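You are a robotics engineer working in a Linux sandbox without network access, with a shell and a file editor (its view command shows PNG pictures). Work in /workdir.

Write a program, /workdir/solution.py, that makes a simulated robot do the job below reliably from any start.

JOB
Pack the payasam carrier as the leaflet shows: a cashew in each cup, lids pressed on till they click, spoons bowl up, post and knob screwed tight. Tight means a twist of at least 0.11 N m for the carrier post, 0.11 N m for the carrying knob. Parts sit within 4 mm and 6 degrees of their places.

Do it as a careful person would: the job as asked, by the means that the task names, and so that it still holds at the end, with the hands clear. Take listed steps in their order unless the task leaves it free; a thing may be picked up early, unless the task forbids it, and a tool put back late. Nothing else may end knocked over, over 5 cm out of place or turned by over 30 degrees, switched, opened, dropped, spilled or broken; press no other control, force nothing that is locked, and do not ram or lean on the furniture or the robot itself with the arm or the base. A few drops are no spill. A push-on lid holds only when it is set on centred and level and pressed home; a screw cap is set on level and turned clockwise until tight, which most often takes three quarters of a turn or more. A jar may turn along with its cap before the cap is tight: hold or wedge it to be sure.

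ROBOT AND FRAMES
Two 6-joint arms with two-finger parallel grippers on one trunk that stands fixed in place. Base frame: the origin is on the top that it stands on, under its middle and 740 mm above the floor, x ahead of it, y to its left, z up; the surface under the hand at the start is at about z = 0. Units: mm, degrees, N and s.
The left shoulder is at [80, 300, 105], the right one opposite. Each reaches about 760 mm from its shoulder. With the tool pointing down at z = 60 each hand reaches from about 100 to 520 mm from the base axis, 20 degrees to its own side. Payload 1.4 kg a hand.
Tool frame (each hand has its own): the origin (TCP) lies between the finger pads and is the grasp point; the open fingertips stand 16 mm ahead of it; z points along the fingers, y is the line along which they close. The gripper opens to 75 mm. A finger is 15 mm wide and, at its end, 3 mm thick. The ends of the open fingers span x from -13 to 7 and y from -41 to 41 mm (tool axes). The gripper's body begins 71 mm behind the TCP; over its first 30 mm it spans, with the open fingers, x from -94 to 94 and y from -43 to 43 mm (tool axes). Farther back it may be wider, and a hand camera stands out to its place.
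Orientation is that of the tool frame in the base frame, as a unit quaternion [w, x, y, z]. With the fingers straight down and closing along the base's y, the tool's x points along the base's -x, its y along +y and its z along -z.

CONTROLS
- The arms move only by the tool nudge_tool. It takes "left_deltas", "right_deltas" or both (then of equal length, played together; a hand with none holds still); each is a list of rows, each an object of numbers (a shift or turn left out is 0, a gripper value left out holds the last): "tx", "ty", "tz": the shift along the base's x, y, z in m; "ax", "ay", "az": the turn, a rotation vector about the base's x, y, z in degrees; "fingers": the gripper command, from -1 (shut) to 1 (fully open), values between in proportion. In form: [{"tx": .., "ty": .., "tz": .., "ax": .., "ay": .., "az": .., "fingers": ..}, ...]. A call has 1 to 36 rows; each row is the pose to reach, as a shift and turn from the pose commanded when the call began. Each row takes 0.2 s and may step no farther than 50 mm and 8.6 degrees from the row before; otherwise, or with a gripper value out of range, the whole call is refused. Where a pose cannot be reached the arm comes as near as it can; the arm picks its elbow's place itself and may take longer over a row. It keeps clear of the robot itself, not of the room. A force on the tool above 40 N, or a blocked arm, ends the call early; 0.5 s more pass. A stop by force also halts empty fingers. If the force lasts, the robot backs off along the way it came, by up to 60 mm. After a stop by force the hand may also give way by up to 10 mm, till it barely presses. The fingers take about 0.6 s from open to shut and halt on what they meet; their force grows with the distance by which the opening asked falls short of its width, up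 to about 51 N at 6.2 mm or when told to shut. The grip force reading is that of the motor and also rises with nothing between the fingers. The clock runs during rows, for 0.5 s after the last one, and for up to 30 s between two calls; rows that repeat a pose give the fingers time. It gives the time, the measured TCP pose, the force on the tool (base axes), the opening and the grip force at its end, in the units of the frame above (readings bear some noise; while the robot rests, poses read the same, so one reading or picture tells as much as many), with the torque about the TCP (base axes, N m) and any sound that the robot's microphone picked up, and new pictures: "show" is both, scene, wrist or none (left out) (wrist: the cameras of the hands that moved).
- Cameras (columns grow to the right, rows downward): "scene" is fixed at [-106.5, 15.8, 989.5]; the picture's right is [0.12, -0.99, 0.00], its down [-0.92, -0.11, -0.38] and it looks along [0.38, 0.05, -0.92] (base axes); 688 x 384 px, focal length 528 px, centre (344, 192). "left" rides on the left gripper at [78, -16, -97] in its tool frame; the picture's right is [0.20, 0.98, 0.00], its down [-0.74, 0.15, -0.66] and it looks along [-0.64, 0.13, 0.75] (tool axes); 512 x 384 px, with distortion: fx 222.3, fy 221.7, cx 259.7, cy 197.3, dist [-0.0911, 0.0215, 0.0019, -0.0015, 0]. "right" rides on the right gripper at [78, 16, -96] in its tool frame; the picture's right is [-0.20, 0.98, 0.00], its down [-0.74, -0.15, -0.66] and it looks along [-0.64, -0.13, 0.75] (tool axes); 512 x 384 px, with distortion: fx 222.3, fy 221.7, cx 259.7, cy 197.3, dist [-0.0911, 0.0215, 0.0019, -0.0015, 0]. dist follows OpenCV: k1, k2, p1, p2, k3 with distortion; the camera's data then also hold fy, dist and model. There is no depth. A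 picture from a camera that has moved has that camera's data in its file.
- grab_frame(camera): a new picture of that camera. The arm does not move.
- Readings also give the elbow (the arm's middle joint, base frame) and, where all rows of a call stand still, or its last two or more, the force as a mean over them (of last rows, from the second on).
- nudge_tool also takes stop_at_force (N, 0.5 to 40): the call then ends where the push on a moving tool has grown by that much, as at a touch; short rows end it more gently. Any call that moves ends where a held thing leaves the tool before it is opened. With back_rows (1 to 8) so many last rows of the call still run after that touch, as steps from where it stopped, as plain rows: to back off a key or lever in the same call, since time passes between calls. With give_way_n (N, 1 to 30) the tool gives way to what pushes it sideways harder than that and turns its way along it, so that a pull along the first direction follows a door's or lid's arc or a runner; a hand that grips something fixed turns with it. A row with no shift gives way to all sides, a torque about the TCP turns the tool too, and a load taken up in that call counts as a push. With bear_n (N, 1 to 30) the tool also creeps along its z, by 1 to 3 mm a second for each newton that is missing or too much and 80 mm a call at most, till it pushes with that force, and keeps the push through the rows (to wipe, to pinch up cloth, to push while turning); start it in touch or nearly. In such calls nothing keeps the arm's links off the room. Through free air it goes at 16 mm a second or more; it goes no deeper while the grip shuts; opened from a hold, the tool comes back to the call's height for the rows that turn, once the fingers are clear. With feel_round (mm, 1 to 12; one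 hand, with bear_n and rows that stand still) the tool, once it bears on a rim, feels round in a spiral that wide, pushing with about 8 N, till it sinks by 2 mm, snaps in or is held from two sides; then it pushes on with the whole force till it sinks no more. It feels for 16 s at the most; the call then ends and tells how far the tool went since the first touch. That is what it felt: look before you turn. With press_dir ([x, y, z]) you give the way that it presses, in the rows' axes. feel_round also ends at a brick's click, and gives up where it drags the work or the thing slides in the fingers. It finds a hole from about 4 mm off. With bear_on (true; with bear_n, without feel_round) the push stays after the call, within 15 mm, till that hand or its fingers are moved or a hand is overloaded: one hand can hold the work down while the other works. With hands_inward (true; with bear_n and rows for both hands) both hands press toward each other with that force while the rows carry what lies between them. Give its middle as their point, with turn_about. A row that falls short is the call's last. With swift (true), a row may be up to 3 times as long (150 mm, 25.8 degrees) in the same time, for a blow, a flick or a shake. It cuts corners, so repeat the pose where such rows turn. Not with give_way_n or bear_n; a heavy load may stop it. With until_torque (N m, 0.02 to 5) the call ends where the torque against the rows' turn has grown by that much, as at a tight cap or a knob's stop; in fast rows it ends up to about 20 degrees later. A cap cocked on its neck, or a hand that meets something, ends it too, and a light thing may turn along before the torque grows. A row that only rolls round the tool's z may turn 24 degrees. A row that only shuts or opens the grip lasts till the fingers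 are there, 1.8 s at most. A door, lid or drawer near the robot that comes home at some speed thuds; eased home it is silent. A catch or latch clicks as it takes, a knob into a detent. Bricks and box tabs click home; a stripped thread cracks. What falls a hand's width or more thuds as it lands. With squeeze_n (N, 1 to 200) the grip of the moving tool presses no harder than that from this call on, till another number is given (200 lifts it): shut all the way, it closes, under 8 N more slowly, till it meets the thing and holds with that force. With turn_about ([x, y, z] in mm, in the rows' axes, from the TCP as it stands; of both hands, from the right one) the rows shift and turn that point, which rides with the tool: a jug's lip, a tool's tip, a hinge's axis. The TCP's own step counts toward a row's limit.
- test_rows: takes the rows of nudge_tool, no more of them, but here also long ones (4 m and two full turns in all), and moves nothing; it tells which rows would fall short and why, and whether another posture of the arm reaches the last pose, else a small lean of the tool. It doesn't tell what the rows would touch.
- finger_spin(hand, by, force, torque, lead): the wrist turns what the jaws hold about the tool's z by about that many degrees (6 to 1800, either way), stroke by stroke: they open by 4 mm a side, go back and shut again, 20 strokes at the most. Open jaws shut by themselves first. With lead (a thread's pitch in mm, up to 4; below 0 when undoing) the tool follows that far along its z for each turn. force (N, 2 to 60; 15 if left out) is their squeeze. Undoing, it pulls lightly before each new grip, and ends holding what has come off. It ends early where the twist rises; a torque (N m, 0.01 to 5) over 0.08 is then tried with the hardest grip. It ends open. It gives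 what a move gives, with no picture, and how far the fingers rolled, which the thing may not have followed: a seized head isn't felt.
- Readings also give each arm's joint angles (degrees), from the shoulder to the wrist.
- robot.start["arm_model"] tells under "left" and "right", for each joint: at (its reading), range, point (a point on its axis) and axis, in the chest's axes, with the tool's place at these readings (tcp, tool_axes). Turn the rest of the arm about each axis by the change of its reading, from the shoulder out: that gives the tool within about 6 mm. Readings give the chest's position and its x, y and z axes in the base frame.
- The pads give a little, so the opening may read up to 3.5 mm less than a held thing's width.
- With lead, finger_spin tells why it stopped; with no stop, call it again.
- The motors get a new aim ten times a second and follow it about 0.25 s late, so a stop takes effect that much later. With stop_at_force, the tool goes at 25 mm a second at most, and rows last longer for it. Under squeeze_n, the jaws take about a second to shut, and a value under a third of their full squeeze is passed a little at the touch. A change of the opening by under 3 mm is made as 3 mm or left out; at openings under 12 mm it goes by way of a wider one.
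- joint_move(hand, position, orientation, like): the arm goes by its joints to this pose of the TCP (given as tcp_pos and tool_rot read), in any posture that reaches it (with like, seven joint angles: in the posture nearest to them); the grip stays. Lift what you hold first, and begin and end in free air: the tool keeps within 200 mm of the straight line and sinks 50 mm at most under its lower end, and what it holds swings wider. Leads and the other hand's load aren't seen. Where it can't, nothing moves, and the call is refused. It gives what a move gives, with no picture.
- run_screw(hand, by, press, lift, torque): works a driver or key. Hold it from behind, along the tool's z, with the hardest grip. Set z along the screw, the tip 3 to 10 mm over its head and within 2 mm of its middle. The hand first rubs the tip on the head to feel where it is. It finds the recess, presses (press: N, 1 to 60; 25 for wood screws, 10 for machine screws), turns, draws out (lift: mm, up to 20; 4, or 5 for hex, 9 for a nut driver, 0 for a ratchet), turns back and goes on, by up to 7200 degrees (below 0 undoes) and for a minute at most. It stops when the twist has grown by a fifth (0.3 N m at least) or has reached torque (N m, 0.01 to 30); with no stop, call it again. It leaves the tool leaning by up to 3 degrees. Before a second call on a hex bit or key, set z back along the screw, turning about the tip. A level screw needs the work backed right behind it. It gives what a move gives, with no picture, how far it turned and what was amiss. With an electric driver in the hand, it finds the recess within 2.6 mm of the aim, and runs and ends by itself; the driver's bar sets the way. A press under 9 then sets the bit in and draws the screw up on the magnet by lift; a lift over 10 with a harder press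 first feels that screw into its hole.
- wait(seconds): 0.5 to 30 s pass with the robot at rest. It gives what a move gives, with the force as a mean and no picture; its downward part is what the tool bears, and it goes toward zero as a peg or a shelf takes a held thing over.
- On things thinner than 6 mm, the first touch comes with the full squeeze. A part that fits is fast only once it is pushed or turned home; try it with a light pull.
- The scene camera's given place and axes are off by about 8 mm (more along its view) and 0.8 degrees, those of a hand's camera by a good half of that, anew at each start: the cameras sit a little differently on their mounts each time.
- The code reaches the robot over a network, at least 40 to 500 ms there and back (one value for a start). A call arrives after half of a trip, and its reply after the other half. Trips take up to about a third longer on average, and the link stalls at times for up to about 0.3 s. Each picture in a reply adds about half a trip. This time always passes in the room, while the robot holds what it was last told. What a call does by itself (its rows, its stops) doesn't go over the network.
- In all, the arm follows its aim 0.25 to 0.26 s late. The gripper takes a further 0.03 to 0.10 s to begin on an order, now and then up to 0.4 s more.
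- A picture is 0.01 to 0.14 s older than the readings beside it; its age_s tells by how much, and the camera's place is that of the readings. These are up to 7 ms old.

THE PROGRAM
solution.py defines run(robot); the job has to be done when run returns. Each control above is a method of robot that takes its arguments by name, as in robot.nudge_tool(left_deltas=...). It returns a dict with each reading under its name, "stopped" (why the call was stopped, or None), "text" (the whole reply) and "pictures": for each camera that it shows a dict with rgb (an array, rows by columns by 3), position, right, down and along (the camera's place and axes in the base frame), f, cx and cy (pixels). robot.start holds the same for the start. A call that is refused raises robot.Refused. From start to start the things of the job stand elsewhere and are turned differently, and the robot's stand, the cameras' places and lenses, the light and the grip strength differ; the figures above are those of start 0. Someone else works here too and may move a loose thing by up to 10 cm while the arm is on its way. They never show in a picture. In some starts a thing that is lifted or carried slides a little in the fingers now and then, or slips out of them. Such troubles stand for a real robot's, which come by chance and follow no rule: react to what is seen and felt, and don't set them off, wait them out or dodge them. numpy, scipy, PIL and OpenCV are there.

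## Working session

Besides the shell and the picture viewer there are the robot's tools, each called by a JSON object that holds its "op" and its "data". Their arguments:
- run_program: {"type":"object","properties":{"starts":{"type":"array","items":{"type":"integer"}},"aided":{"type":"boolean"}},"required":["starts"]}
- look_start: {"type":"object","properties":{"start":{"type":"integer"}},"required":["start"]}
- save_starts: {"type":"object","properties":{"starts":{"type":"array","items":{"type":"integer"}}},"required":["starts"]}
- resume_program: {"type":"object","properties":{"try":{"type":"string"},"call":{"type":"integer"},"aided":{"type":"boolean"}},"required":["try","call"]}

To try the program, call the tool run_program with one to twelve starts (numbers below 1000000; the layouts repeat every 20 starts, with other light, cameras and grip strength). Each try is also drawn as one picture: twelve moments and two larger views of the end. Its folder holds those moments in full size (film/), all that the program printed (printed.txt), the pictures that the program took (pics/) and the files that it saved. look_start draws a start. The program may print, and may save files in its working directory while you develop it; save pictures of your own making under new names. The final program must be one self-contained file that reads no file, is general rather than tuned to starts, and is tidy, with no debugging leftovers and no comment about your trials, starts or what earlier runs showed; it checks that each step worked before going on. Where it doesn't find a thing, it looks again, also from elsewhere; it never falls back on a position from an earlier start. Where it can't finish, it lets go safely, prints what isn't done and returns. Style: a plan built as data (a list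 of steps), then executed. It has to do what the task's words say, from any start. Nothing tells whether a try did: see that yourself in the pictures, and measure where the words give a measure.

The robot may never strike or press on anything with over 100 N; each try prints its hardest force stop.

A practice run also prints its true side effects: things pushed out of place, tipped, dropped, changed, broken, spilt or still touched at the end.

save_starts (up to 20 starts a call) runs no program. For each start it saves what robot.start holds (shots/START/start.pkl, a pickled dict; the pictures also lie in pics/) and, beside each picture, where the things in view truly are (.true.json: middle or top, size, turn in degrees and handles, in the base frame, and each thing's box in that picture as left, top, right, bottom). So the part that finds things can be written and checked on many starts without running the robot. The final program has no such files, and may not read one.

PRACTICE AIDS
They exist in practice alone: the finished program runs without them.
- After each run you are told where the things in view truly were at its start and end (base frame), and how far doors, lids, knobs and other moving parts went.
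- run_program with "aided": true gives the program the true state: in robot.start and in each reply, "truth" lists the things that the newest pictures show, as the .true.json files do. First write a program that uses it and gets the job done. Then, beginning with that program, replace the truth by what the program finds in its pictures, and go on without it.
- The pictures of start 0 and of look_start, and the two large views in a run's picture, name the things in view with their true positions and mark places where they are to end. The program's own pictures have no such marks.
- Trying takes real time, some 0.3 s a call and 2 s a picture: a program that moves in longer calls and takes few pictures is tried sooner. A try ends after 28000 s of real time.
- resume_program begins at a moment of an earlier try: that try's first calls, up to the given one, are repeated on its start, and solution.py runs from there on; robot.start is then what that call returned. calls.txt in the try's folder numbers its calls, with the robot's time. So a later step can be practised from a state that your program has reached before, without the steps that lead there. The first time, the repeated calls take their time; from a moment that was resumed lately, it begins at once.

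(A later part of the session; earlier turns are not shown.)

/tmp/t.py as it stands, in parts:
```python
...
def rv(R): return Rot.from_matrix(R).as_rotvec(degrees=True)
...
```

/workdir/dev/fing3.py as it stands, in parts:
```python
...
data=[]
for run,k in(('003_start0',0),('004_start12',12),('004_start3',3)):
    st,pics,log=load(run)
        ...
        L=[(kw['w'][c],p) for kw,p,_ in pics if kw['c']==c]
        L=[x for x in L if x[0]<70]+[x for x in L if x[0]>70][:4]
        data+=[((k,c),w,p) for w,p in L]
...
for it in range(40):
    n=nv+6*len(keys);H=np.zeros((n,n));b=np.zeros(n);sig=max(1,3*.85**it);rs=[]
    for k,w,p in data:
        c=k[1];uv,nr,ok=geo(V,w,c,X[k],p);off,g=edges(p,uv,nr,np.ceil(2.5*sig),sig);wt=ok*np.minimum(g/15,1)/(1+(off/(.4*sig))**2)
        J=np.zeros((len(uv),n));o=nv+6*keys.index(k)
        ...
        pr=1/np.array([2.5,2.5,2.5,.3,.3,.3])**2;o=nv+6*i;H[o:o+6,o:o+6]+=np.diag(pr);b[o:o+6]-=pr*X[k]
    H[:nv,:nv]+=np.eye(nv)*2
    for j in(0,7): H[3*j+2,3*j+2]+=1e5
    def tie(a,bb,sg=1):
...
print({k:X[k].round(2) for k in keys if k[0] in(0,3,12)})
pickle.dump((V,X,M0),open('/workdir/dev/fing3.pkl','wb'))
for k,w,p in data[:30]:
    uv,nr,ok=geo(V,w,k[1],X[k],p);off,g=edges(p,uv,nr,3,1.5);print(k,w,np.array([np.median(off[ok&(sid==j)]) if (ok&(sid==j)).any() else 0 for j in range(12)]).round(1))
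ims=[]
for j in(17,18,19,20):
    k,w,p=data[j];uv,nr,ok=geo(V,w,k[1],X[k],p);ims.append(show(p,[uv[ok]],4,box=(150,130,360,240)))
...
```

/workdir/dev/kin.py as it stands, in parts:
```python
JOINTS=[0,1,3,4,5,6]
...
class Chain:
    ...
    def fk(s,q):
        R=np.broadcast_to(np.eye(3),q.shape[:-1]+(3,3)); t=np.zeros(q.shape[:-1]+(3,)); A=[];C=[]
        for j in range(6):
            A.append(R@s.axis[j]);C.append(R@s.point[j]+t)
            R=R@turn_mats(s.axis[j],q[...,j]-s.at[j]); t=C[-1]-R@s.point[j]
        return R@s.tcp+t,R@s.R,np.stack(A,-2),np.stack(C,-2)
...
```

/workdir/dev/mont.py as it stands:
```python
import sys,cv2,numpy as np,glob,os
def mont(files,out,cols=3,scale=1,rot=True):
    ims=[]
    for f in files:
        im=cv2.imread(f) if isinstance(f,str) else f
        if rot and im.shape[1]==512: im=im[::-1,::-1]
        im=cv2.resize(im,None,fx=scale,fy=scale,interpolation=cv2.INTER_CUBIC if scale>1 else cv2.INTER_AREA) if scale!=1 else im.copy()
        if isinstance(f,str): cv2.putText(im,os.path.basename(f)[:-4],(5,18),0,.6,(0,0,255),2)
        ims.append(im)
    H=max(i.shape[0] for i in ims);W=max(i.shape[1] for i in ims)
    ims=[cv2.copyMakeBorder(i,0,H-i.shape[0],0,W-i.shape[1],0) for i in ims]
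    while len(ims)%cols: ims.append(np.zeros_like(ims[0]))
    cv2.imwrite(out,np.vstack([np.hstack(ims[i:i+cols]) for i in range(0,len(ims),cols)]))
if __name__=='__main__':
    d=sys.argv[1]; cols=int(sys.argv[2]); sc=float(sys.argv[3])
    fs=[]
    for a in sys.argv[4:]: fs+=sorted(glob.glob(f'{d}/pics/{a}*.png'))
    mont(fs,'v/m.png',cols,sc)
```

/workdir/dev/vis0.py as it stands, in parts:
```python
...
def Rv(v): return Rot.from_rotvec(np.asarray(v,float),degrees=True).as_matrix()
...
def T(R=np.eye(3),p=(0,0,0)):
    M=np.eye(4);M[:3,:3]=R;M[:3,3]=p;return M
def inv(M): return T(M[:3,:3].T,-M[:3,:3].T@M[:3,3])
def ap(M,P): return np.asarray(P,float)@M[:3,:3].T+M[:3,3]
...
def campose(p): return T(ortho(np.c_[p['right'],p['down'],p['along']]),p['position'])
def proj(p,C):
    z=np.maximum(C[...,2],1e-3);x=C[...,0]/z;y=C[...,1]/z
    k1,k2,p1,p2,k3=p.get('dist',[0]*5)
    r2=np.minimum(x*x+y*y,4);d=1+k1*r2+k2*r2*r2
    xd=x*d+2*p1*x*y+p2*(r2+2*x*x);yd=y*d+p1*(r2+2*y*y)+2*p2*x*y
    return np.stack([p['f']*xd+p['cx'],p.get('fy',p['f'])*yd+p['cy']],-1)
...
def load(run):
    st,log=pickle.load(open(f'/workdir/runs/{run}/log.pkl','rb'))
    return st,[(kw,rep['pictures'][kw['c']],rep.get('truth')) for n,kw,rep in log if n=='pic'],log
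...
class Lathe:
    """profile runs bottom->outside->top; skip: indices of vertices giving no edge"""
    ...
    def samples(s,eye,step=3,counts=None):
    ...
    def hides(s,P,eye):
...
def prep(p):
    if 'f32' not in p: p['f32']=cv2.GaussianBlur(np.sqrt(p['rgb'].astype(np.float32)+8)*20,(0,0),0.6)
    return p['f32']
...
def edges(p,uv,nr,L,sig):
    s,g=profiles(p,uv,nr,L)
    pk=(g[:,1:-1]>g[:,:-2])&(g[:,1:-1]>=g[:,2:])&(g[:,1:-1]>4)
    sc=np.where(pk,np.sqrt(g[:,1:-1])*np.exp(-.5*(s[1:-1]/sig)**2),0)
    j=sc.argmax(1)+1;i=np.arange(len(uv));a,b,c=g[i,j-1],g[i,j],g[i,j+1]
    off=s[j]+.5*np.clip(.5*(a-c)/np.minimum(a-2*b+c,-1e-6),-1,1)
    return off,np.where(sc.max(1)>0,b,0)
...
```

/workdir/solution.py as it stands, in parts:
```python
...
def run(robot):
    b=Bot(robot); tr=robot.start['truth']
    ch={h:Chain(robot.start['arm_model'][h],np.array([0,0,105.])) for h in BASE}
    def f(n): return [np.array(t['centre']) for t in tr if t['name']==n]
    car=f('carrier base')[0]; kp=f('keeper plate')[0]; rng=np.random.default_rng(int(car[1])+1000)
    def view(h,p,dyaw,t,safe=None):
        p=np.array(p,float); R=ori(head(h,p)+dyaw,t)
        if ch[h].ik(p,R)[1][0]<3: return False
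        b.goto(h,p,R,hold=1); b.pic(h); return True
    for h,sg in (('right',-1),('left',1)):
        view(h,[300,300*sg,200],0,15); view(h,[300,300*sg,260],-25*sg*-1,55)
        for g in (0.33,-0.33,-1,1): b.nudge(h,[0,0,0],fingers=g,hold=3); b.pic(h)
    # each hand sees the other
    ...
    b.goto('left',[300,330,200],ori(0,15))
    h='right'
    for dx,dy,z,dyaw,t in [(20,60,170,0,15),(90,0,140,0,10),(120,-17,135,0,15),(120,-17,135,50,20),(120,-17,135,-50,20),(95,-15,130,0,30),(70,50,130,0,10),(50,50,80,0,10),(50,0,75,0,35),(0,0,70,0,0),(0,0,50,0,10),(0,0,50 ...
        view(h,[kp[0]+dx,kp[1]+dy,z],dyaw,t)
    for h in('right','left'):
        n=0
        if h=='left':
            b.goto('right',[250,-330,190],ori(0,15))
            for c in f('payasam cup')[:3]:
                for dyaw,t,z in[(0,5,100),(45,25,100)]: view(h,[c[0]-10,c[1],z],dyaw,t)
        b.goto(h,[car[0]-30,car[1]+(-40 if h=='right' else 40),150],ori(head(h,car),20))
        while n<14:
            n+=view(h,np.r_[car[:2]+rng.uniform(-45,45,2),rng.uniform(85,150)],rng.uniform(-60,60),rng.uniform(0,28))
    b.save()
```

```bash
cd /workdir; python3 - <<'E'
s=open('dev/fing3.py').read()
s=s.replace("H[:nv,:nv]+=np.eye(nv)*2","H[:nv,:nv]+=np.eye(nv)*.15").replace("sig=max(1,3*.85**it)","sig=max(1.2,5*.95**it)")
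s=s.replace("wt=ok*np.minimum(g/15,1)/(1+(off/(.4*sig))**2)","wt=ok*np.minimum(g/15,1)/(1+(off/(.5*sig))**2)*(1 if w<70 else .3)")
s=s.replace("for j in(0,7): H[3*j+2,3*j+2]+=1e5","for j in(0,7,6,13): H[3*j+2,3*j+2]+=1e5")
s=s.replace("data[:30]","data[10:23]")
open('dev/fing3.py','w').write(s)
E
time python3 dev/fing3.py
```

```text
[[  0.20330071  -0.73834172  -0.64305546  78.2       ]
 [  0.97911634   0.15326366   0.13357183 -16.1       ]
 [ -0.00006462  -0.65678136   0.75408106 -97.2       ]
 [  0.           0.           0.           1.        ]]
[[-66.12   3.22 -55.  ]
 [ -5.21  -0.57  12.02]
 [  7.18  -0.15  12.23]
 [  7.18   2.29  12.22]
 [  8.72   6.62 -16.28]
 [  8.45  23.82 -56.89]
 [  8.03  24.03 -60.  ]
 [-57.09  -2.72 -45.  ]
 [ -5.2    0.54  12.02]
 [  7.17   0.16  12.23]
 [  7.17  -2.27  12.22]
 [  8.9   -5.49 -15.9 ]
 [  8.22 -21.19 -51.79]
 [  6.34 -23.13 -66.  ]] [0.28 0.33 0.15 0.14 0.13 0.2  0.14 0.13 0.16 0.25 0.25 0.86 0.31 0.17 0.18 0.23 0.26 0.22 0.89 0.32 0.25 0.32 0.29 0.23 0.3  0.76 0.35 0.15 0.21 0.22 0.22 0.17 0.7  0.33 0.18 0.33 0.31 0.2  0.15
 0.17 0.17 0.12 0.16 0.17 0.12 0.2  0.12 0.14 0.68 0.12 0.63 0.15 0.11 0.13 0.21 0.16 0.18 0.13 0.12 0.13 0.18 0.1  0.19 0.23 0.14 0.13 0.63 0.18 0.22 0.13 0.17 0.21 0.16 0.11 0.17 0.13 0.14 0.14]
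[ 0.0748558  -0.20878974  0.52940653 -0.07783723  0.01326468  0.01228926] [-0.07289581 -1.06392903 -0.53096729 -0.02843299 -0.01324289 -0.04229567] [3.32249922 2.02526887 4.56820258 0.20610985 0.19240023 0.17413557]
{(0, 'left'): array([ 3.43, -0.57, -7.43, -0.17,  0.02, -0.08]), (0, 'right'): array([ 3.41, -2.66,  1.75, -0.12,  0.13,  0.13]), (3, 'left'): array([ 4.08,  3.36,  2.68, -0.12,  0.67,  0.04]), (3, 'right'): array([ 2.21, -5.02, -2.84,  0.05,  0.32,  0.35]), (12, 'left'): array([-0.36,  1.74, -0.69,  0.02,  0.04,  0.25]), (12, 'right'): array([-1.53,  0.95, -5.05, -0.12, -0.01, -0.32])}
(12, 'left') 50.0 [-0.  -0.6 -0.2  0.2  0.3  0.8 -0.3 -0.3  0.3 -0.3 -0.2 -0.1]
(12, 'left') 24.8 [ 0.   0.  -0.2  1.1  1.3  2.2  0.1  0.5  0.2 -0.7 -0.9 -0.9]
(12, 'left') 0.0 [ 0.   0.   0.  -0.5 -0.2  0.   0.   0.   0.   0.6  0.5  0.5]
(12, 'left') 74.9 [-0.  -0.3 -0.1 -0.3 -0.4 -0.2  0.  -0.2 -0.1 -0.1  0.1  0.2]
(12, 'left') 74.9 [ 0.1 -0.2 -0.1 -0.2 -0.2 -0.1 -0.3  0.  -0.   0.   0.2  0.1]
(12, 'left') 74.5 [ 0.1  0.1 -0.1 -0.2 -0.3 -0.3 -0.3 -0.4 -0.1  0.2  0.2  0.1]
(12, 'left') 74.5 [-0.1 -0.1 -0.3 -0.4 -0.4 -0.4 -0.2 -0.   0.3  0.1  0.3  0.2]
(12, 'right') 50.0 [-0.1  1.4 -0.3 -0.3 -0.3 -0.  -0.2  0.1 -0.  -0.3  0.1  0.1]
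(12, 'right') 24.8 [ 0.   0.  -0.  -1.  -1.3 -1.2 -0.4 -0.6 -0.1  0.6  0.9  1.2]
(12, 'right') 0.0 [ 0.   0.   0.   0.6  0.3  1.1  0.   0.   0.  -0.7 -0.2 -0.3]
(12, 'right') 74.9 [ 0.1  1.  -0.6 -0.4  0.   0.9 -0.1  0.5  0.4 -0.3 -0.1 -0.3]
(12, 'right') 74.9 [-0.1  0.5 -0.2  0.1  0.1  0.6 -0.3  0.3 -0.1 -0.6 -0.4 -0.6]
(12, 'right') 74.9 [-0.1  0.3 -0.2  0.1  0.1  0.6 -0.3  0.3 -0.1 -0.6 -0.4 -0.6]
real	0m43.393s
user	1m17.844s
sys	0m0.266s
```

```bash
cd /workdir; sed -i 's/L=\[x for x in L if x\[0\]<70\]/L=[x for x in L if 10<x[0]<70]/' dev/fing3.py; sed -i 's/for j in(17,18,19,20):/for j in(9,10,15,16):/' dev/fing3.py; time python3 dev/fing3.py
```

```text
[[  0.20330071  -0.73834172  -0.64305546  78.2       ]
 [  0.97911634   0.15326366   0.13357183 -16.1       ]
 [ -0.00006462  -0.65678136   0.75408106 -97.2       ]
 [  0.           0.           0.           1.        ]]
[[-65.94   3.34 -55.  ]
 [ -5.8   -0.33  12.64]
 [  6.21   0.29  13.8 ]
 [  6.21   2.81  13.8 ]
 [  6.75   7.47 -13.85]
 [  6.49  25.19 -55.66]
 [  6.52  25.16 -60.  ]
 [-56.54  -2.44 -45.  ]
 [ -5.8    0.32  12.64]
 [  6.2   -0.28  13.8 ]
 [  6.21  -2.81  13.79]
 [  7.21  -6.83 -14.08]
 [  6.53 -22.85 -50.72]
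 [  5.14 -24.25 -66.  ]] [0.19 0.12 0.13 0.18 0.14 0.15 0.13 0.15 0.23 0.12 0.11 0.12 0.07 0.11 0.16 0.15 0.15 0.25 0.17 0.15 0.17 0.09 0.11 0.07 0.09 0.08 0.11 0.09 0.11 0.16 0.15 0.16 0.1  0.12 0.18 0.19 0.12 0.14 0.17
 0.1  0.31 0.11 0.15 0.67 0.12 0.65 0.17 0.1  0.12 0.17 0.17 0.19 0.15 0.13 0.12 0.2  0.08 0.17 0.21 0.15 0.11 0.68 0.15 0.21 0.14 0.16 0.21 0.17 0.09 0.15 0.13 0.14 0.11]
[ 0.09237051 -0.37454835  0.54096388 -0.08373292  0.01018327  0.00212357] [-0.08806461 -0.91445915 -0.54409714 -0.02891759 -0.01019962 -0.02726066] [3.39329658 2.100235   4.60198244 0.20487301 0.19232606 0.1639094 ]
{(0, 'left'): array([ 3.54, -1.08, -7.51, -0.22,  0.01, -0.21]), (0, 'right'): array([ 3.49, -2.65,  1.89, -0.15,  0.09,  0.11]), (3, 'left'): array([ 4.25,  3.3 ,  2.91, -0.09,  0.66,  0.04]), (3, 'right'): array([ 2.38, -5.05, -2.86, -0.02,  0.32,  0.34]), (12, 'left'): array([-0.26,  1.72, -0.76,  0.05,  0.05,  0.28]), (12, 'right'): array([-1.48,  1.4 , -5.36, -0.05,  0.03, -0.22])}
(12, 'left') 24.8 [ 0.   0.  -0.1  0.1  0.1  0.5  0.1  0.2  0.1 -0.1 -0.1  0. ]
(12, 'left') 74.9 [-0.1 -0.4 -0.1 -0.1 -0.2  0.1  0.  -0.1 -0.1 -0.2 -0.   0.1]
(12, 'left') 74.9 [-0.  -0.3 -0.  -0.  -0.   0.1 -0.2 -0.4 -0.  -0.1  0.  -0.1]
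(12, 'left') 74.5 [ 0.1  0.1 -0.  -0.1 -0.1 -0.1 -0.2 -0.3 -0.1  0.   0.  -0.1]
(12, 'left') 74.5 [-0.1 -0.2 -0.2 -0.2 -0.2 -0.2 -0.2  0.1  0.3  0.   0.1 -0.1]
(12, 'right') 50.0 [-0.1  1.4 -0.2  0.1  0.   0.4 -0.3  0.1 -0.  -0.4 -0.1 -0.3]
(12, 'right') 24.8 [ 0.   0.   0.  -0.1 -0.2  0.1 -0.3 -0.3 -0.1  0.   0.2  0.2]
(12, 'right') 74.9 [ 0.2  1.1 -0.5 -0.5 -0.1  0.4 -0.2  0.4  0.4 -0.1  0.2 -0.2]
(12, 'right') 74.9 [-0.   0.6 -0.1  0.  -0.1  0.2 -0.4  0.2 -0.  -0.4 -0.2 -0.4]
(12, 'right') 74.9 [-0.   0.5 -0.1  0.  -0.1  0.2 -0.4  0.1 -0.  -0.4 -0.2 -0.3]
(12, 'right') 74.9 [ 0.3  0.6 -0.3 -0.   0.   0.4 -0.1  0.4  0.2 -0.   0.1 -0.2]
(3, 'left') 50.0 [ 0.2 -0.3 -0.3  0.  -0.   0.2 -0.1 -0.1  0.2 -0.1  0.  -0.2]
(3, 'left') 25.1 [ 0.   0.  -0.1  0.  -0.   0.3 -0.4  0.1  0.3 -0.1  0.1 -0.3]
real	0m37.474s
user	1m7.286s
sys	0m0.220s
```

View /workdir/v/a.png

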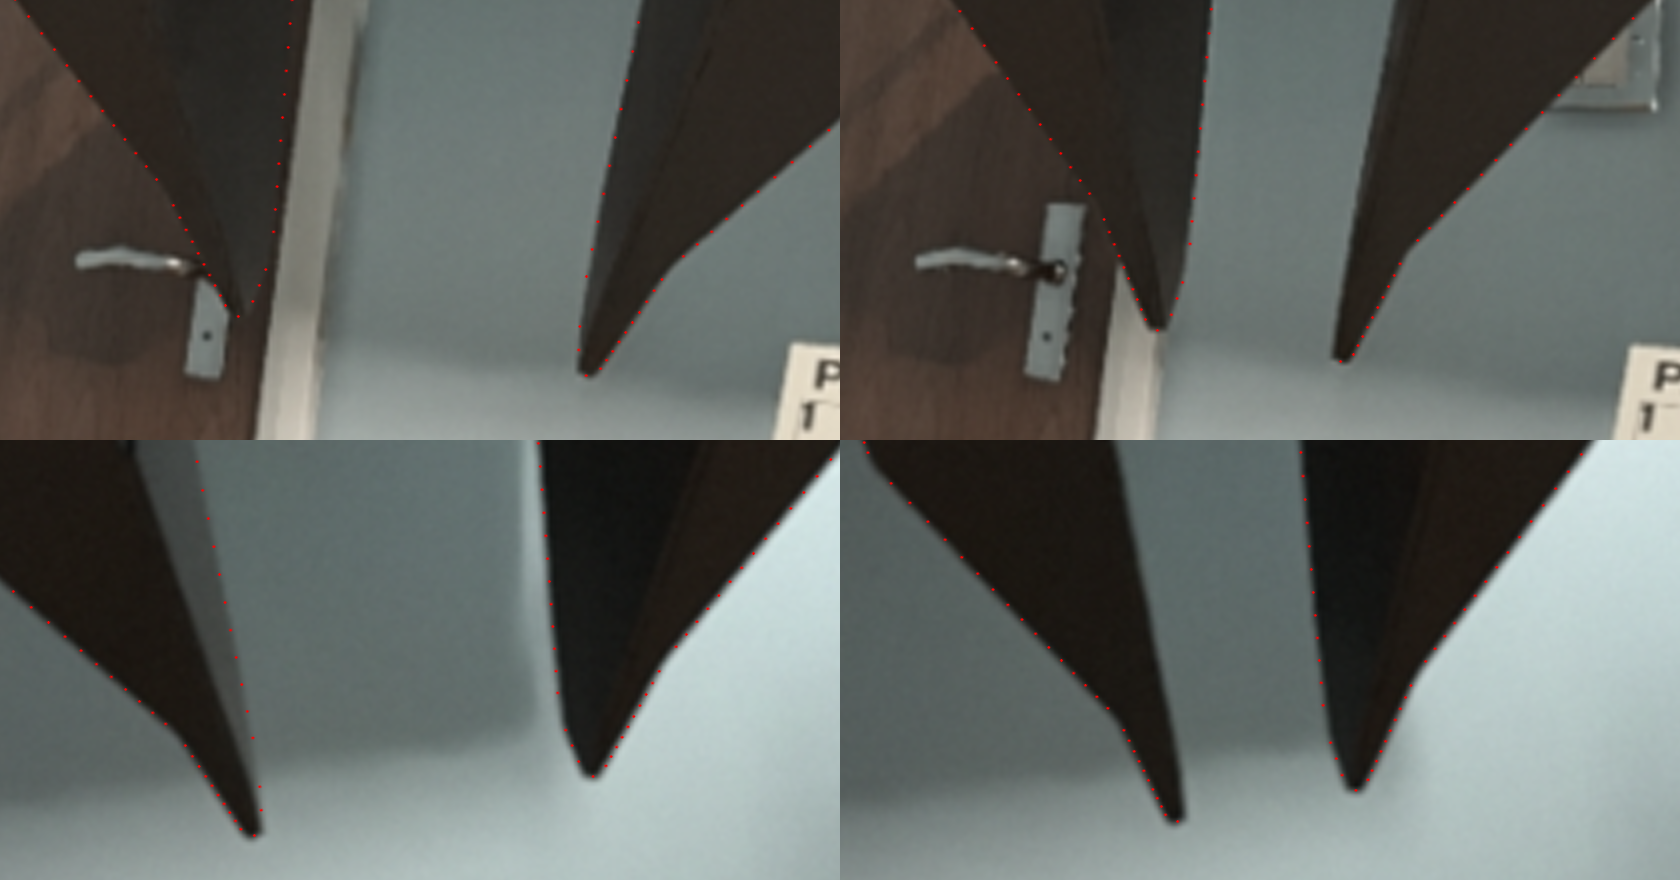

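```bash
cd /workdir; python3 - <<'E'
import sys; sys.path.insert(0,'/workdir/dev')
from vis0 import *
from mont import mont
st,pics,log=load('004_start12')
print(len(pics),[ (i,kw['c'][0]) for i,(kw,p,_) in enumerate(pics)][34:58])
def g(i,P,h,s=4):
    p=pics[i][1];u=proj(p,ap(inv(campose(p)),P));u=(np.array([511,383])-u).astype(int)
    im=cv2.copyMakeBorder(p['rgb'][::-1,::-1,::-1],200,200,200,200,0)
    return cv2.resize(im[u[1]+200-h:u[1]+200+h,u[0]+200-h:u[0]+200+h],(400,400),interpolation=cv2.INTER_CUBIC)
post=[413,-350,50];knob=[358,-357,25];wa=[350,-298,8];kp=[265,-333,10];lid=[253,-230,10]
L=[g(20,post,55),g(21,post,55),g(23,post,55),g(20,knob,45),g(26,knob,45),g(25,wa,30),g(28,kp,40),g(29,kp,80),g(31,lid,60),g(32,lid,60),g(50,[287,192,32],60),g(51,[287,192,32],60)]
mont(L,'/workdir/v/a.png',4,rot=False)
E
```

```text
70 [(34, 'r'), (35, 'r'), (36, 'r'), (37, 'r'), (38, 'r'), (39, 'r'), (40, 'r'), (41, 'r'), (42, 'r'), (43, 'r'), (44, 'r'), (45, 'r'), (46, 'r'), (47, 'r'), (48, 'r'), (49, 'r'), (50, 'l'), (51, 'l'), (52, 'l'), (53, 'l'), (54, 'l'), (55, 'l'), (56, 'l'), (57, 'l')]
```

View /workdir/v/a.png

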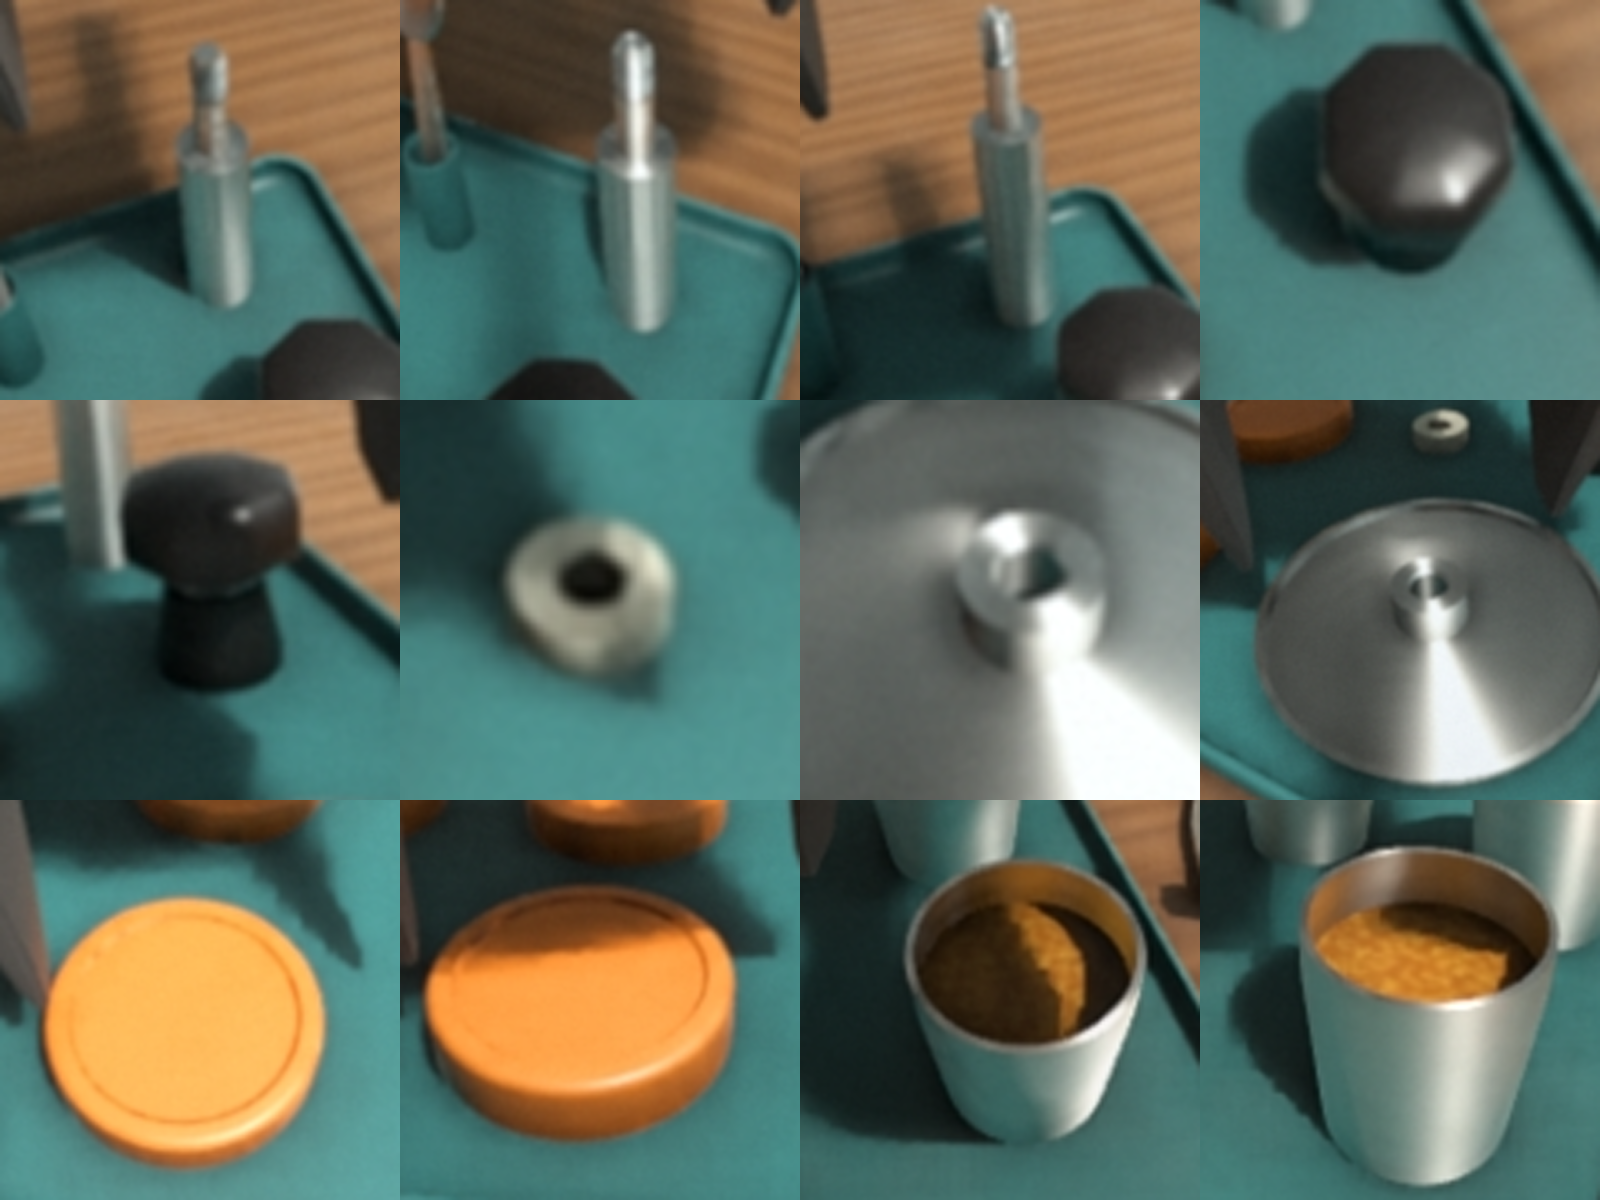

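```bash
cd /workdir; cat > dev/ba2.py <<'E'
import sys; sys.path.insert(0,'/workdir/dev')
from vis0 import *
from mont import mont
import json
np.set_printoptions(suppress=True,linewidth=200)
G={'carrier':dict(Rb=96,zb=5,rr=40,rf=22.5,ro=25,rt=25.2,zr=19,tr=78,ti=6.3,to=7.2,zt=43,sr=3.6,zs=17),
 'lid':dict(r0=29.3,z0=0.5,r1=28.8,z1=11.2,rg=24,zg=12),
 'cup':dict(r0=21.5,r1=25,z1=53,r2=26,z2=54.2,r3=24.6,z3=54.8,rl=24,zl=42),
 'plate':dict(r0=47,z0=2,rh=9,zh=12,ri=5.3,zp=2),
 'washer':dict(r=11,z=7.7,ri=4.5),
 'post':dict(r=8.5,z=62,rs=3.8,zs=90.5,rt=3,zt=92),
 'knob':dict(r0=13,r1=10,z1=20,r2=17.5,z2=28,z3=39),
 'stand':dict(r=7.5,ri=6,z=33)}
def model(k,g):
    if k=='carrier':
        S=[Lathe([(g['Rb'],0),(g['Rb'],g['zb']),(0,g['zb'])],skip=(0,),nosil=(0,))]
        for sx in(-1,1):
            for sy in(-1,1): S.append(Lathe([(g['ro'],g['zb']),(g['rt'],g['zr']),(g['rf'],g['zb'])],(sx*g['rr'],sy*g['rr'])))
        for a in range(4): S.append(Lathe([(g['to'],g['zb']),(g['to'],g['zt']),(g['ti'],g['zt']),(g['ti'],g['zb'])],(g['tr']*np.cos(a*np.pi/2),g['tr']*np.sin(a*np.pi/2)),skip=(3,)))
        return S+[Lathe([(g['sr'],g['zb']),(g['sr'],g['zs']),(0,g['zs'])])]
    if k=='lid': return [Lathe([(g['r0'],g['z0']),(g['r1'],g['z1']),(0,g['z1'])])]
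    if k=='cup': return [Lathe([(g['r0'],0),(g['r1'],g['z1']),(g['r2'],g['z2']),(g['r3'],g['z3']),(g['rl'],g['zl']),(0,g['zl'])],skip=(1,),nosil=(1,))]
    if k=='plate': return [Lathe([(g['r0'],0),(g['r0'],g['z0']),(g['rh'],g['zp']),(g['rh'],g['zh']),(g['ri'],g['zh']),(g['ri'],0)],skip=(0,5),nosil=(0,))]
    if k=='washer': return [Lathe([(g['r'],0),(g['r'],g['z']),(g['ri'],g['z']),(g['ri'],0)],skip=(3,))]
    if k=='post': return [Lathe([(g['r'],0),(g['r'],g['z']),(g['rs'],g['z']),(g['rs'],g['zs']),(g['rt'],g['zt']),(0,g['zt'])],skip=(3,),nosil=(3,))]
    if k=='knob': return [Lathe([(g['r0'],0),(g['r1'],g['z1']),(g['r2'],g['z2']),(g['r2'],g['z3']),(0,g['z3'])],skip=(1,))]
    if k=='stand': return [Lathe([(g['r'],0),(g['r'],g['z']),(g['ri'],g['z']),(g['ri'],0)],skip=(2,3))]
def samp(S,eye,cn=None):
    o=[s.samples(eye,3,None if cn is None else cn[i]) for i,s in enumerate(S)]
    return [np.concatenate([x[k] for x in o]) for k in range(3)]+[np.concatenate([x[3]+1000*i for i,x in enumerate(o)]),[x[4] for x in o]]
def pert(M,x): return M@T(Rv(x[3:6]),x[:3])
VF,XF,M0=pickle.load(open('/workdir/dev/fing3.pkl','rb'))
def fmask(p,c,w,Mc):
    m=np.zeros((384,512),np.uint8);sy=-1 if c=='left' else 1
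    for sg,V in((1,VF[:7]),(-1,VF[7:])):
        uv=proj(p,ap(inv(Mc),(V+[0,sg*w/2,0])*[1,sy,1]));cv2.fillPoly(m,[cv2.convexHull(uv.astype(np.int32))],1)
    m[290:]=1
    return cv2.dilate(m,np.ones((7,7)))
def mount(k,c): x=XF[(k,c)];return T(Rv(x[3:])@M0[c][:3,:3],M0[c][:3,3]+x[:3])
def observe(bodies,Ms,v,M):
    p=v['p'];out=[];eye=M[:3,3];I=inv(M)
    for bi in v['bodies']:
        k,pos=bodies[bi][:2]
        if np.linalg.norm(pos-eye)>380: continue
        P,Tn,N,ids,cn=samp(Ms[k],eye-pos);P=P+pos
        C=ap(I,P);uv=proj(p,C);t=proj(p,ap(I,P+.1*Tn))-uv;t/=np.linalg.norm(t,axis=1)[:,None]+1e-9;nr=np.c_[-t[:,1],t[:,0]]
        ok=(C[:,2]>20)&(uv>4).all(1)&(uv[:,0]<507)&(uv[:,1]<379)&np.isfinite(N[:,2])
        ui=np.clip(uv.round().astype(int),0,[511,383]);ok&=v['mask'][ui[:,1],ui[:,0]]==0
        for bj in v['bodies']:
            k2,pos2=bodies[bj][:2]
            if ok.any() and np.linalg.norm((pos2-pos)[:2])<(170 if 'carrier' in(k,k2) else 110):
                for s in Ms[k2]: ok[ok]=~s.hides(P[ok]+.3*N[ok]-pos2,eye-pos2)
        if ok.sum()>5: out.append((bi,ok,P[ok],uv[ok],nr[ok],cn,ids[ok]))
    return out
def coarse(bodies,Ms,v,M,sc0=1):
    p=v['p'];im=prep(p);gx=cv2.Sobel(im,-1,1,0)/8;gy=cv2.Sobel(im,-1,0,1)/8
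    o=observe(bodies,Ms,v,M)
    if not o: return None
    P=np.vstack([x[2] for x in o]);nr=np.vstack([x[4] for x in o])
    if len(P)<150: return None
    st=max(1,len(P)//400);P=P[::st];nr=nr[::st]
    maps=np.array([cv2.GaussianBlur(np.minimum(np.linalg.norm(gx*np.cos(a)+gy*np.sin(a),axis=2),20)-np.minimum(np.linalg.norm(-gx*np.sin(a)+gy*np.cos(a),axis=2),20),(0,0),1.5) for a in np.arange(8)*np.pi/8])
    b=np.round(np.arctan2(nr[:,1],nr[:,0])/np.pi*8).astype(int)%8;C=ap(inv(M),P)
    def sc(X):
        u=np.clip(proj(p,(C[None]-X[:,None,:3])@Rv(X[:,3:])).round().astype(int),0,[511,383]);return maps[b,u[...,1],u[...,0]].mean(1)
    rng=np.random.default_rng(0);X=rng.normal(size=(3000,6))*[4,4,4,2.5,2.5,2.5]*sc0
    for k in range(8):
        E=X[np.argsort(-sc(X))[:25]]
        X=np.vstack([E,rng.multivariate_normal(E.mean(0),np.cov(E.T)*1.3,500)])
    return pert(M,E[0])
def build():
    bodies=[];views=[]
    nm={'carrier base':'carrier','payasam cup':'cup','keeper plate':'plate','thick washer':'washer'}
    for run,k in(('003_start0',0),('004_start12',12),('004_start3',3)):
        st,pics,log=load(run);b0=len(bodies)
        for t in st['truth']:
            if t['name'] in nm: bodies.append([nm[t['name']],np.r_[t['centre'][:2],t['foot_top_z'][0]],.3])
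            if t['name']=='payasam spoon': bodies.append(['stand',np.r_[t['centre'][:2],4],2])
        kp=[b[1] for b in bodies[b0:] if b[0]=='plate'][0]
        for dx in(-12,72):
            for dy in(103,188): bodies.append(['lid',kp+[dx,dy,0],.3])
        bodies+=[['post',kp+[148,-17,0],.3],['knob',kp+[93,-24,0],.3]]
        ids=list(range(b0,len(bodies)));ids2=None
        for i,(kw,p,tr) in enumerate(pics):
            if k==3 and ids2 is None and [t for t in tr if t['name']=='carrier base'][0]['centre'][0]<250:
                bodies.append(['carrier',np.array([211,35,0.]),.3]);ids2=ids[1:]+[len(bodies)-1]
            if p['along'][2]>-.3: continue
            c=kw['c'];Mt=T(kw['pose'][c][1],kw['pose'][c][0])
            views.append(dict(run=k,i=i,c=c,p=p,kw=kw,bodies=ids2 or ids,mask=fmask(p,c,kw['w'][c],mount(k,c)),tool=Mt,M=Mt@mount(k,c)))
    for b in bodies: b.append(b[1].copy())
    return bodies,views
if __name__=='__main__':
    bodies,views=build();Ms={k:model(k,g) for k,g in G.items()}
    for v in views: v['M']=coarse(bodies,Ms,v,v['M'])
    views=[v for v in views if v['M'] is not None];print(len(views))
    gi={};
    for k in G:
        for n in G[k]: gi[k,n]=len(gi)
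    ng=len(gi);nb=2*len(bodies);n=ng+nb+6*len(views)
    for it in range(14):
        H=np.zeros((n,n));bb=np.zeros(n);Ms={k:model(k,g) for k,g in G.items()};Mp={(k,m):model(k,{**G[k],m:G[k][m]+.01}) for k,m in gi};sig=max(1.0,2.5*.85**it)
        for vi,v in enumerate(views):
            p=v['p'];M=v['M'];I=inv(M);rs=[];v['H']=np.zeros((6,6))
            for bi,ok,P,uv,nr,cn,ids in observe(bodies,Ms,v,M):
                k,pos=bodies[bi][:2];off,g=edges(p,uv,nr,np.ceil(2.5*sig),sig);w=np.minimum(g/15,1)/(1+(off/(.5*sig))**2)
                d=lambda Q,II=I:((proj(p,ap(II,Q))-uv)*nr).sum(1)/.01
                cols=[d(samp(Mp[k,m],M[:3,3]-pos,cn)[0][ok]+pos) if it>2 else 0*off for m in G[k]]+[d(P+[.01,0,0]),d(P+[0,.01,0])]+[d(P,inv(pert(M,np.eye(6)[j]*.01))) for j in range(6)]
                ix=np.array([gi[k,m] for m in G[k]]+[ng+2*bi,ng+2*bi+1]+list(range(ng+nb+6*vi,ng+nb+6*vi+6)));J=np.array(cols).T
                H[np.ix_(ix,ix)]+=J.T@(J*w[:,None]);bb[ix]+=J.T@(w*off);rs+=list(abs(off[g>0]));v['H']+=J[:,-6:].T@(J[:,-6:]*w[:,None])
            v['res']=np.median(rs) if rs else 9;v['n']=len(rs)
        H+=np.eye(n)*.05;H[range(ng),range(ng)]+=2
        for bi,b in enumerate(bodies):
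            for j in range(2): o=ng+2*bi+j;H[o,o]+=50/b[2]**2;bb[o]+=(b[3]-b[1])[j]*50/b[2]**2
        x=np.linalg.solve(H,bb)
        for (k,m),j in gi.items(): G[k][m]+=x[j]
        for bi,b in enumerate(bodies): b[1][:2]+=x[ng+2*bi:][:2]
        for vi,v in enumerate(views): v['M']=pert(v['M'],x[ng+nb+6*vi:][:6])
    for k,g in G.items(): print(k,{m:round(float(x),2) for m,x in g.items()})
    print([(b[0],(b[1]-b[3])[:2].round(1).tolist()) for b in bodies[:36]])
    print(np.round([v['res'] for v in views],2))
    for v in views: v['p'].pop('f32',0)
    pickle.dump((G,bodies,views),open('/workdir/dev/ba2.pkl','wb'))
E
export OMP_NUM_THREADS=1 OPENBLAS_NUM_THREADS=1; time python3 dev/ba2.py
```

```text
129
carrier {'Rb': 95.82, 'zb': 6.26, 'rr': 40.25, 'rf': 22.76, 'ro': 23.95, 'rt': 24.68, 'zr': 18.69, 'tr': 77.98, 'ti': 6.88, 'to': 7.33, 'zt': 43.38, 'sr': 3.61, 'zs': 17.06}
lid {'r0': 28.62, 'z0': 0.13, 'r1': 28.68, 'z1': 11.73, 'rg': 24.0, 'zg': 12.0}
cup {'r0': 21.44, 'r1': 26.75, 'z1': 52.86, 'r2': 26.08, 'z2': 54.58, 'r3': 24.02, 'z3': 54.6, 'rl': 24.7, 'zl': 39.62}
plate {'r0': 47.3, 'z0': 4.05, 'rh': 10.01, 'zh': 11.54, 'ri': 4.26, 'zp': 1.61}
washer {'r': 10.99, 'z': 7.78, 'ri': 3.99}
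post {'r': 8.74, 'z': 60.56, 'rs': 3.66, 'zs': 90.5, 'rt': 2.91, 'zt': 92.0}
knob {'r0': 12.33, 'r1': 9.67, 'z1': 18.91, 'r2': 16.35, 'z2': 25.71, 'z3': 36.83}
stand {'r': 7.07, 'ri': 6.0, 'z': 34.95}
[('carrier', [0.1, -0.1]), ('cup', [-0.0, 0.0]), ('stand', [-1.7, 0.4]), ('cup', [-0.0, -0.0]), ('stand', [-1.5, 0.2]), ('cup', [-0.0, 0.0]), ('stand', [-0.5, 0.2]), ('cup', [0.0, 0.0]), ('stand', [-0.6, -0.4]), ('plate', [0.0, 0.0]), ('washer', [0.0, -0.0]), ('lid', [-0.0, 0.0]), ('lid', [0.0, 0.0]), ('lid', [0.0, -0.0]), ('lid', [0.0, 0.0]), ('post', [0.0, 0.0]), ('knob', [-0.0, -0.0]), ('carrier', [0.1, -0.0]), ('cup', [0.0, 0.0]), ('stand', [-3.2, -0.2]), ('cup', [-0.0, 0.0]), ('stand', [-3.0, -0.2]), ('cup', [0.0, -0.0]), ('stand', [-2.0, -0.2]), ('cup', [-0.0, 0.0]), ('stand', [-1.6, -0.2]), ('plate', [0.0, 0.0]), ('washer', [0.0, -0.0]), ('lid', [0.0, 0.0]), ('lid', [0.0, 0.0]), ('lid', [0.0, -0.0]), ('lid', [0.0, -0.0]), ('post', [0.0, 0.0]), ('knob', [-0.0, -0.0]), ('carrier', [0.0, -0.0]), ('cup', [-0.0, 0.2])]
[0.3  0.33 0.33 0.23 0.3  0.29 0.39 0.41 0.32 0.33 0.34 0.26 0.3  0.32 0.33 0.32 0.25 0.26 0.29 0.42 0.43 0.26 0.24 0.5  0.33 0.45 0.45 0.23 0.22 0.27 0.27 0.3  0.25 0.28 0.34 0.34 0.3  0.32 0.41
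 0.42 0.38 0.36 0.42 0.43 0.39 0.4  0.46 0.37 0.37 0.47 0.37 0.42 0.24 0.3  0.28 0.24 0.26 0.23 0.32 0.31 0.27 0.26 0.25 0.35 0.31 0.33 0.24 0.3  0.3  0.33 0.23 0.27 0.31 0.14 0.27 0.44 0.4  0.24
 0.32 0.53 0.32 0.43 0.46 0.24 0.24 0.29 0.26 0.26 0.29 0.24 0.26 0.27 0.3  0.31 0.32 0.47 0.5  0.54 0.37 0.42 0.48 0.35 0.46 0.39 0.41 0.56 0.3  0.35 0.34 0.22 0.26 0.22 0.19 0.21 0.22 0.26 0.23
 0.28 0.24 0.27 0.31 0.26 0.23 0.24 0.19 0.26 0.25 0.28 0.22]
real	1m35.637s
user	1m31.529s
sys	0m4.033s
```

```bash
cd /workdir; cat > dev/kfit.py <<'E'
import sys; sys.path.insert(0,'/workdir/dev')
from ba2 import *
exec(open('/workdir/dev/kin.py').read())
G,bodies,views=pickle.load(open('/workdir/dev/ba2.pkl','rb'))
runs={0:'003_start0',12:'004_start12',3:'004_start3'}
for k,run in runs.items():
    st,pics,log=load(run)
    # previous nudge replies
    prev={};seq=[];lastq={h:np.array(st[h+'_joint angles'])[JOINTS] for h in('left','right')};dq={h:np.zeros(6) for h in lastq}
    for n,kw,rep in log:
        if n=='nudge':
            for h in lastq:
                q=np.array(rep[h+'_joint angles'])[JOINTS];dq[h]=np.clip(dq[h]+(q-lastq[h]),-.5,.5);lastq[h]=q
            prev=rep
        else: seq.append((prev,dq[kw['c']].copy()))
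    for c in('left','right'):
        ch=Chain(st['arm_model'][c],np.array([0,0,105.]));vs=[v for v in views if v['run']==k and v['c']==c and v['n']>300]
        Mm=mount(k,c);A=[];Y=[];W=[];B=[];Cg=[];Fr=[]
        for v in vs:
            q=np.array(v['kw']['q'][c])[JOINTS];P,R,ax,pt=ch.fk(q);Mp=v['tool']@Mm
            o=v['tool'][:3,3]+[0,0,-40]
            D=v['M']@inv(Mp);y=np.r_[ap(D,o)-o,rv(D[:3,:3])]
            Jq=np.vstack([np.radians(np.cross(ax,o-pt)).T,ax.T])
            Rt=v['tool'][:3,:3];Jm=np.block([[Rt,np.radians(np.cross(Rt.T,o-Mp[:3,3])).T],[np.zeros((3,3)),Rt]])
            A.append(np.c_[Jq,np.eye(6)[:,:3],Jm]);Y.append(y)
            Rc=Mp[:3,:3];K=np.block([[Rc,np.radians(np.cross(Rc.T,o-Mp[:3,3])).T],[np.zeros((3,3)),Rc]])
            Cv=K@np.linalg.inv(v['H']/1.0)@K.T+np.diag([.3,.3,.3,.1,.1,.1])**2;W.append(np.linalg.cholesky(np.linalg.inv(Cv)).T)
            B.append(Jq*seq[v['i']][1]*2)
            g=np.einsum('ij,ij->i',ax,np.cross(P-R[:,2]*120-pt,[0,0,-1.]))/300;Cg.append(Jq*g)
        print('run',k,c,len(vs),'raw rms',np.sqrt((np.array(Y)**2).mean(0)).round(2))
        pri=np.r_[[3]*6,[2]*3,[.3]*3,[.25]*3]
        for name,E in(('offs',None),('back',B),('grav',Cg),('both',[np.c_[a,b] for a,b in zip(B,Cg)])):
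            AA=A if E is None else [np.c_[a,e] for a,e in zip(A,E)];pr=np.r_[pri,[1]*(AA[0].shape[1]-15)]
            M=np.vstack([w@a for w,a in zip(W,AA)]+[np.diag(1/pr)]);y=np.r_[np.concatenate([w@y for w,y in zip(W,Y)]),np.zeros(len(pr))]
            x=np.linalg.lstsq(M,y,rcond=None)[0];res=np.array([y-a@x for y,a in zip(Y,AA)])
            print('  ',name,'res',np.sqrt((res**2).mean(0)).round(2),'dq',x[:6].round(2),'t',x[6:9].round(1),x[9:15].round(1) if E is None else x[15:].round(2))
E
python3 dev/kfit.py
```

```text
run 0 left 8 raw rms [1.04 2.26 2.87 0.96 0.47 0.52]
   offs res [0.54 0.61 0.67 0.31 0.29 0.21] dq [0.29 0.1  0.36 0.17 1.11 0.64] t [ 2.4 -0.5 -1.3] [ 0.6 -0.1 -0.2  0.1 -0.3 -0. ]
   back res [0.4  0.32 0.6  0.29 0.22 0.18] dq [0.1  0.28 0.37 0.04 1.54 0.49] t [ 0.9 -0.8 -0.7] [-0.11 -0.04 -0.03 -0.11 -0.68 -0.11]
   grav res [0.37 0.67 0.27 0.3  0.26 0.21] dq [ 0.32 -1.43 -0.26  0.11  1.14  0.64] t [ 2.9 -0.9 -1.4] [ 0.    1.22  1.18  0.29  0.15 -0.06]
   both res [0.4  0.32 0.26 0.27 0.21 0.18] dq [ 0.15 -0.87 -0.58 -0.05  1.52  0.51] t [ 1.3 -0.9 -0.8] [-0.1  -0.04 -0.04 -0.08 -0.61 -0.11 -0.    0.91  1.47 -0.21  0.81 -0.06]
run 0 right 8 raw rms [2.14 3.32 3.65 1.42 1.15 1.64]
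   offs res [0.91 0.52 0.84 0.51 0.72 0.12] dq [-0.63  1.3  -0.3   1.61 -1.3   1.98] t [ 4.2 -2.6  0.3] [ 1.2  0.5 -0.3 -0.2 -1.4 -0.6]
   back res [0.42 0.36 0.97 0.32 0.35 0.17] dq [-0.37  0.48  0.13  0.51 -1.33  1.74] t [ 1.9 -2.2  0.3] [-0.38  0.26 -0.13 -0.15 -0.28  0.12]
   grav res [0.4  0.46 0.83 0.4  0.36 0.14] dq [-0.42 -2.39  1.24  0.14 -1.26  1.9 ] t [ 5.5 -1.8  1. ] [0.   2.03 0.21 1.   0.11 0.01]
   both res [0.33 0.36 0.64 0.23 0.23 0.17] dq [-0.21 -1.64  0.05 -0.24 -1.29  1.85] t [ 2.7 -2.5  0.8] [-0.41  0.19 -0.04 -0.05 -0.28  0.09  0.    1.33  1.18  0.59 -1.12  0.02]
run 12 left 21 raw rms [3.21 2.1  2.33 2.01 2.01 2.09]
   offs res [0.78 0.82 0.59 0.3  0.3  0.15] dq [ 0.68  0.12 -0.3   0.11  2.46 -2.03] t [-1.2 -3.4 -2.8] [-0.2  0.   0.1  0.2 -0.  -0. ]
   back res [0.45 0.53 0.55 0.3  0.29 0.09] dq [ 0.64  0.17 -0.32  0.05  2.47 -2.01] t [-1.6 -3.5 -3.1] [-0.15 -0.02 -0.04 -0.05 -0.02 -0.07]
   grav res [0.66 0.67 0.43 0.25 0.24 0.15] dq [ 0.68 -1.61 -0.19 -0.    2.38 -1.96] t [ 0.1 -4.2 -2.7] [-0.    1.09  0.64  0.61 -0.65 -0.06]
   both res [0.4  0.27 0.37 0.25 0.22 0.09] dq [ 0.65 -1.55 -0.08 -0.1   2.4  -1.96] t [-0.4 -4.3 -3. ] [-0.14 -0.06 -0.04 -0.03 -0.03 -0.08  0.    1.09  0.45  0.71  0.49 -0.08]
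run 12 right 34 raw rms [3.97 9.82 5.36 3.09 1.99 1.28]
   offs res [1.08 1.05 1.   0.36 0.65 0.2 ] dq [ 0.5   0.55 -0.71  4.04  1.71  1.39] t [14.6  1.9 -5.2] [ 1.2  0.2 -0.8  0.2 -0.4 -0. ]
   back res [0.95 0.86 0.89 0.37 0.63 0.16] dq [ 0.32  0.63 -0.93  4.09  1.62  1.43] t [13.5  1.8 -5.4] [-0.16 -0.02  0.02 -0.04 -0.03 -0.03]
   grav res [0.86 0.91 0.77 0.28 0.41 0.2 ] dq [ 0.52 -1.83  1.05  3.4   1.67  1.42] t [15.5  2.4 -3.7] [-0.    1.36 -0.7   2.44  0.21  0.25]
   both res [0.74 0.72 0.71 0.29 0.4  0.15] dq [ 0.39 -1.66  0.89  3.44  1.61  1.45] t [14.5  2.3 -4.2] [-0.13 -0.04 -0.   -0.03 -0.01 -0.05 -0.    1.3  -0.79  2.11  0.18  0.1 ]
run 3 left 21 raw rms [1.9  5.6  1.61 0.67 2.21 1.88]
   offs res [0.81 0.57 0.54 0.18 0.21 0.16] dq [ 0.37  0.09 -0.21 -1.68  1.62  1.98] t [-8.  -0.5 -2. ] [-0.1  0.  -0.1  0.1 -0.  -0.1]
   back res [0.31 0.41 0.46 0.16 0.18 0.09] dq [ 0.29  0.17 -0.33 -1.67  1.62  1.98] t [-8.6 -0.5 -2.1] [-0.17 -0.01 -0.02 -0.03 -0.12 -0.1 ]
   grav res [0.72 0.48 0.39 0.14 0.19 0.16] dq [ 0.39 -1.13  0.26 -1.84  1.54  1.99] t [-7.1 -1.2 -1.4] [-0.    0.84  0.05  0.78  0.04  0.04]
   both res [0.28 0.25 0.35 0.13 0.16 0.09] dq [ 0.29 -0.88 -0.1  -1.83  1.55  1.98] t [-7.9 -1.  -1.7] [-0.15 -0.02 -0.03 -0.03 -0.12 -0.1   0.    0.72  0.24  0.28  0.39 -0.01]
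run 3 right 35 raw rms [1.46 1.16 1.57 0.94 1.04 0.77]
   offs res [1.1  0.91 0.72 0.27 0.64 0.18] dq [ 0.4   0.15 -0.3   0.25  0.98 -0.55] t [ 0.2  1.3 -2.6] [ 0.2  0.1 -0.2  0.  -0.2 -0.1]
   back res [0.98 0.74 0.65 0.28 0.61 0.15] dq [ 0.3   0.23 -0.46  0.27  0.91 -0.55] t [-0.6  1.1 -3. ] [-0.15  0.    0.02 -0.01 -0.04 -0.04]
   grav res [0.9  0.76 0.57 0.2  0.5  0.18] dq [ 0.41 -1.4   0.6  -0.34  0.94 -0.6 ] t [ 0.5  1.9 -0.5] [-0.    0.96 -0.04  1.25  1.4   0.05]
   both res [0.77 0.6  0.52 0.2  0.49 0.15] dq [ 0.32 -1.26  0.47 -0.33  0.88 -0.6 ] t [-0.2  1.6 -1.2] [-0.13 -0.05 -0.01 -0.02 -0.04 -0.06 -0.    0.93 -0.14  1.13  2.03 -0.05]
```

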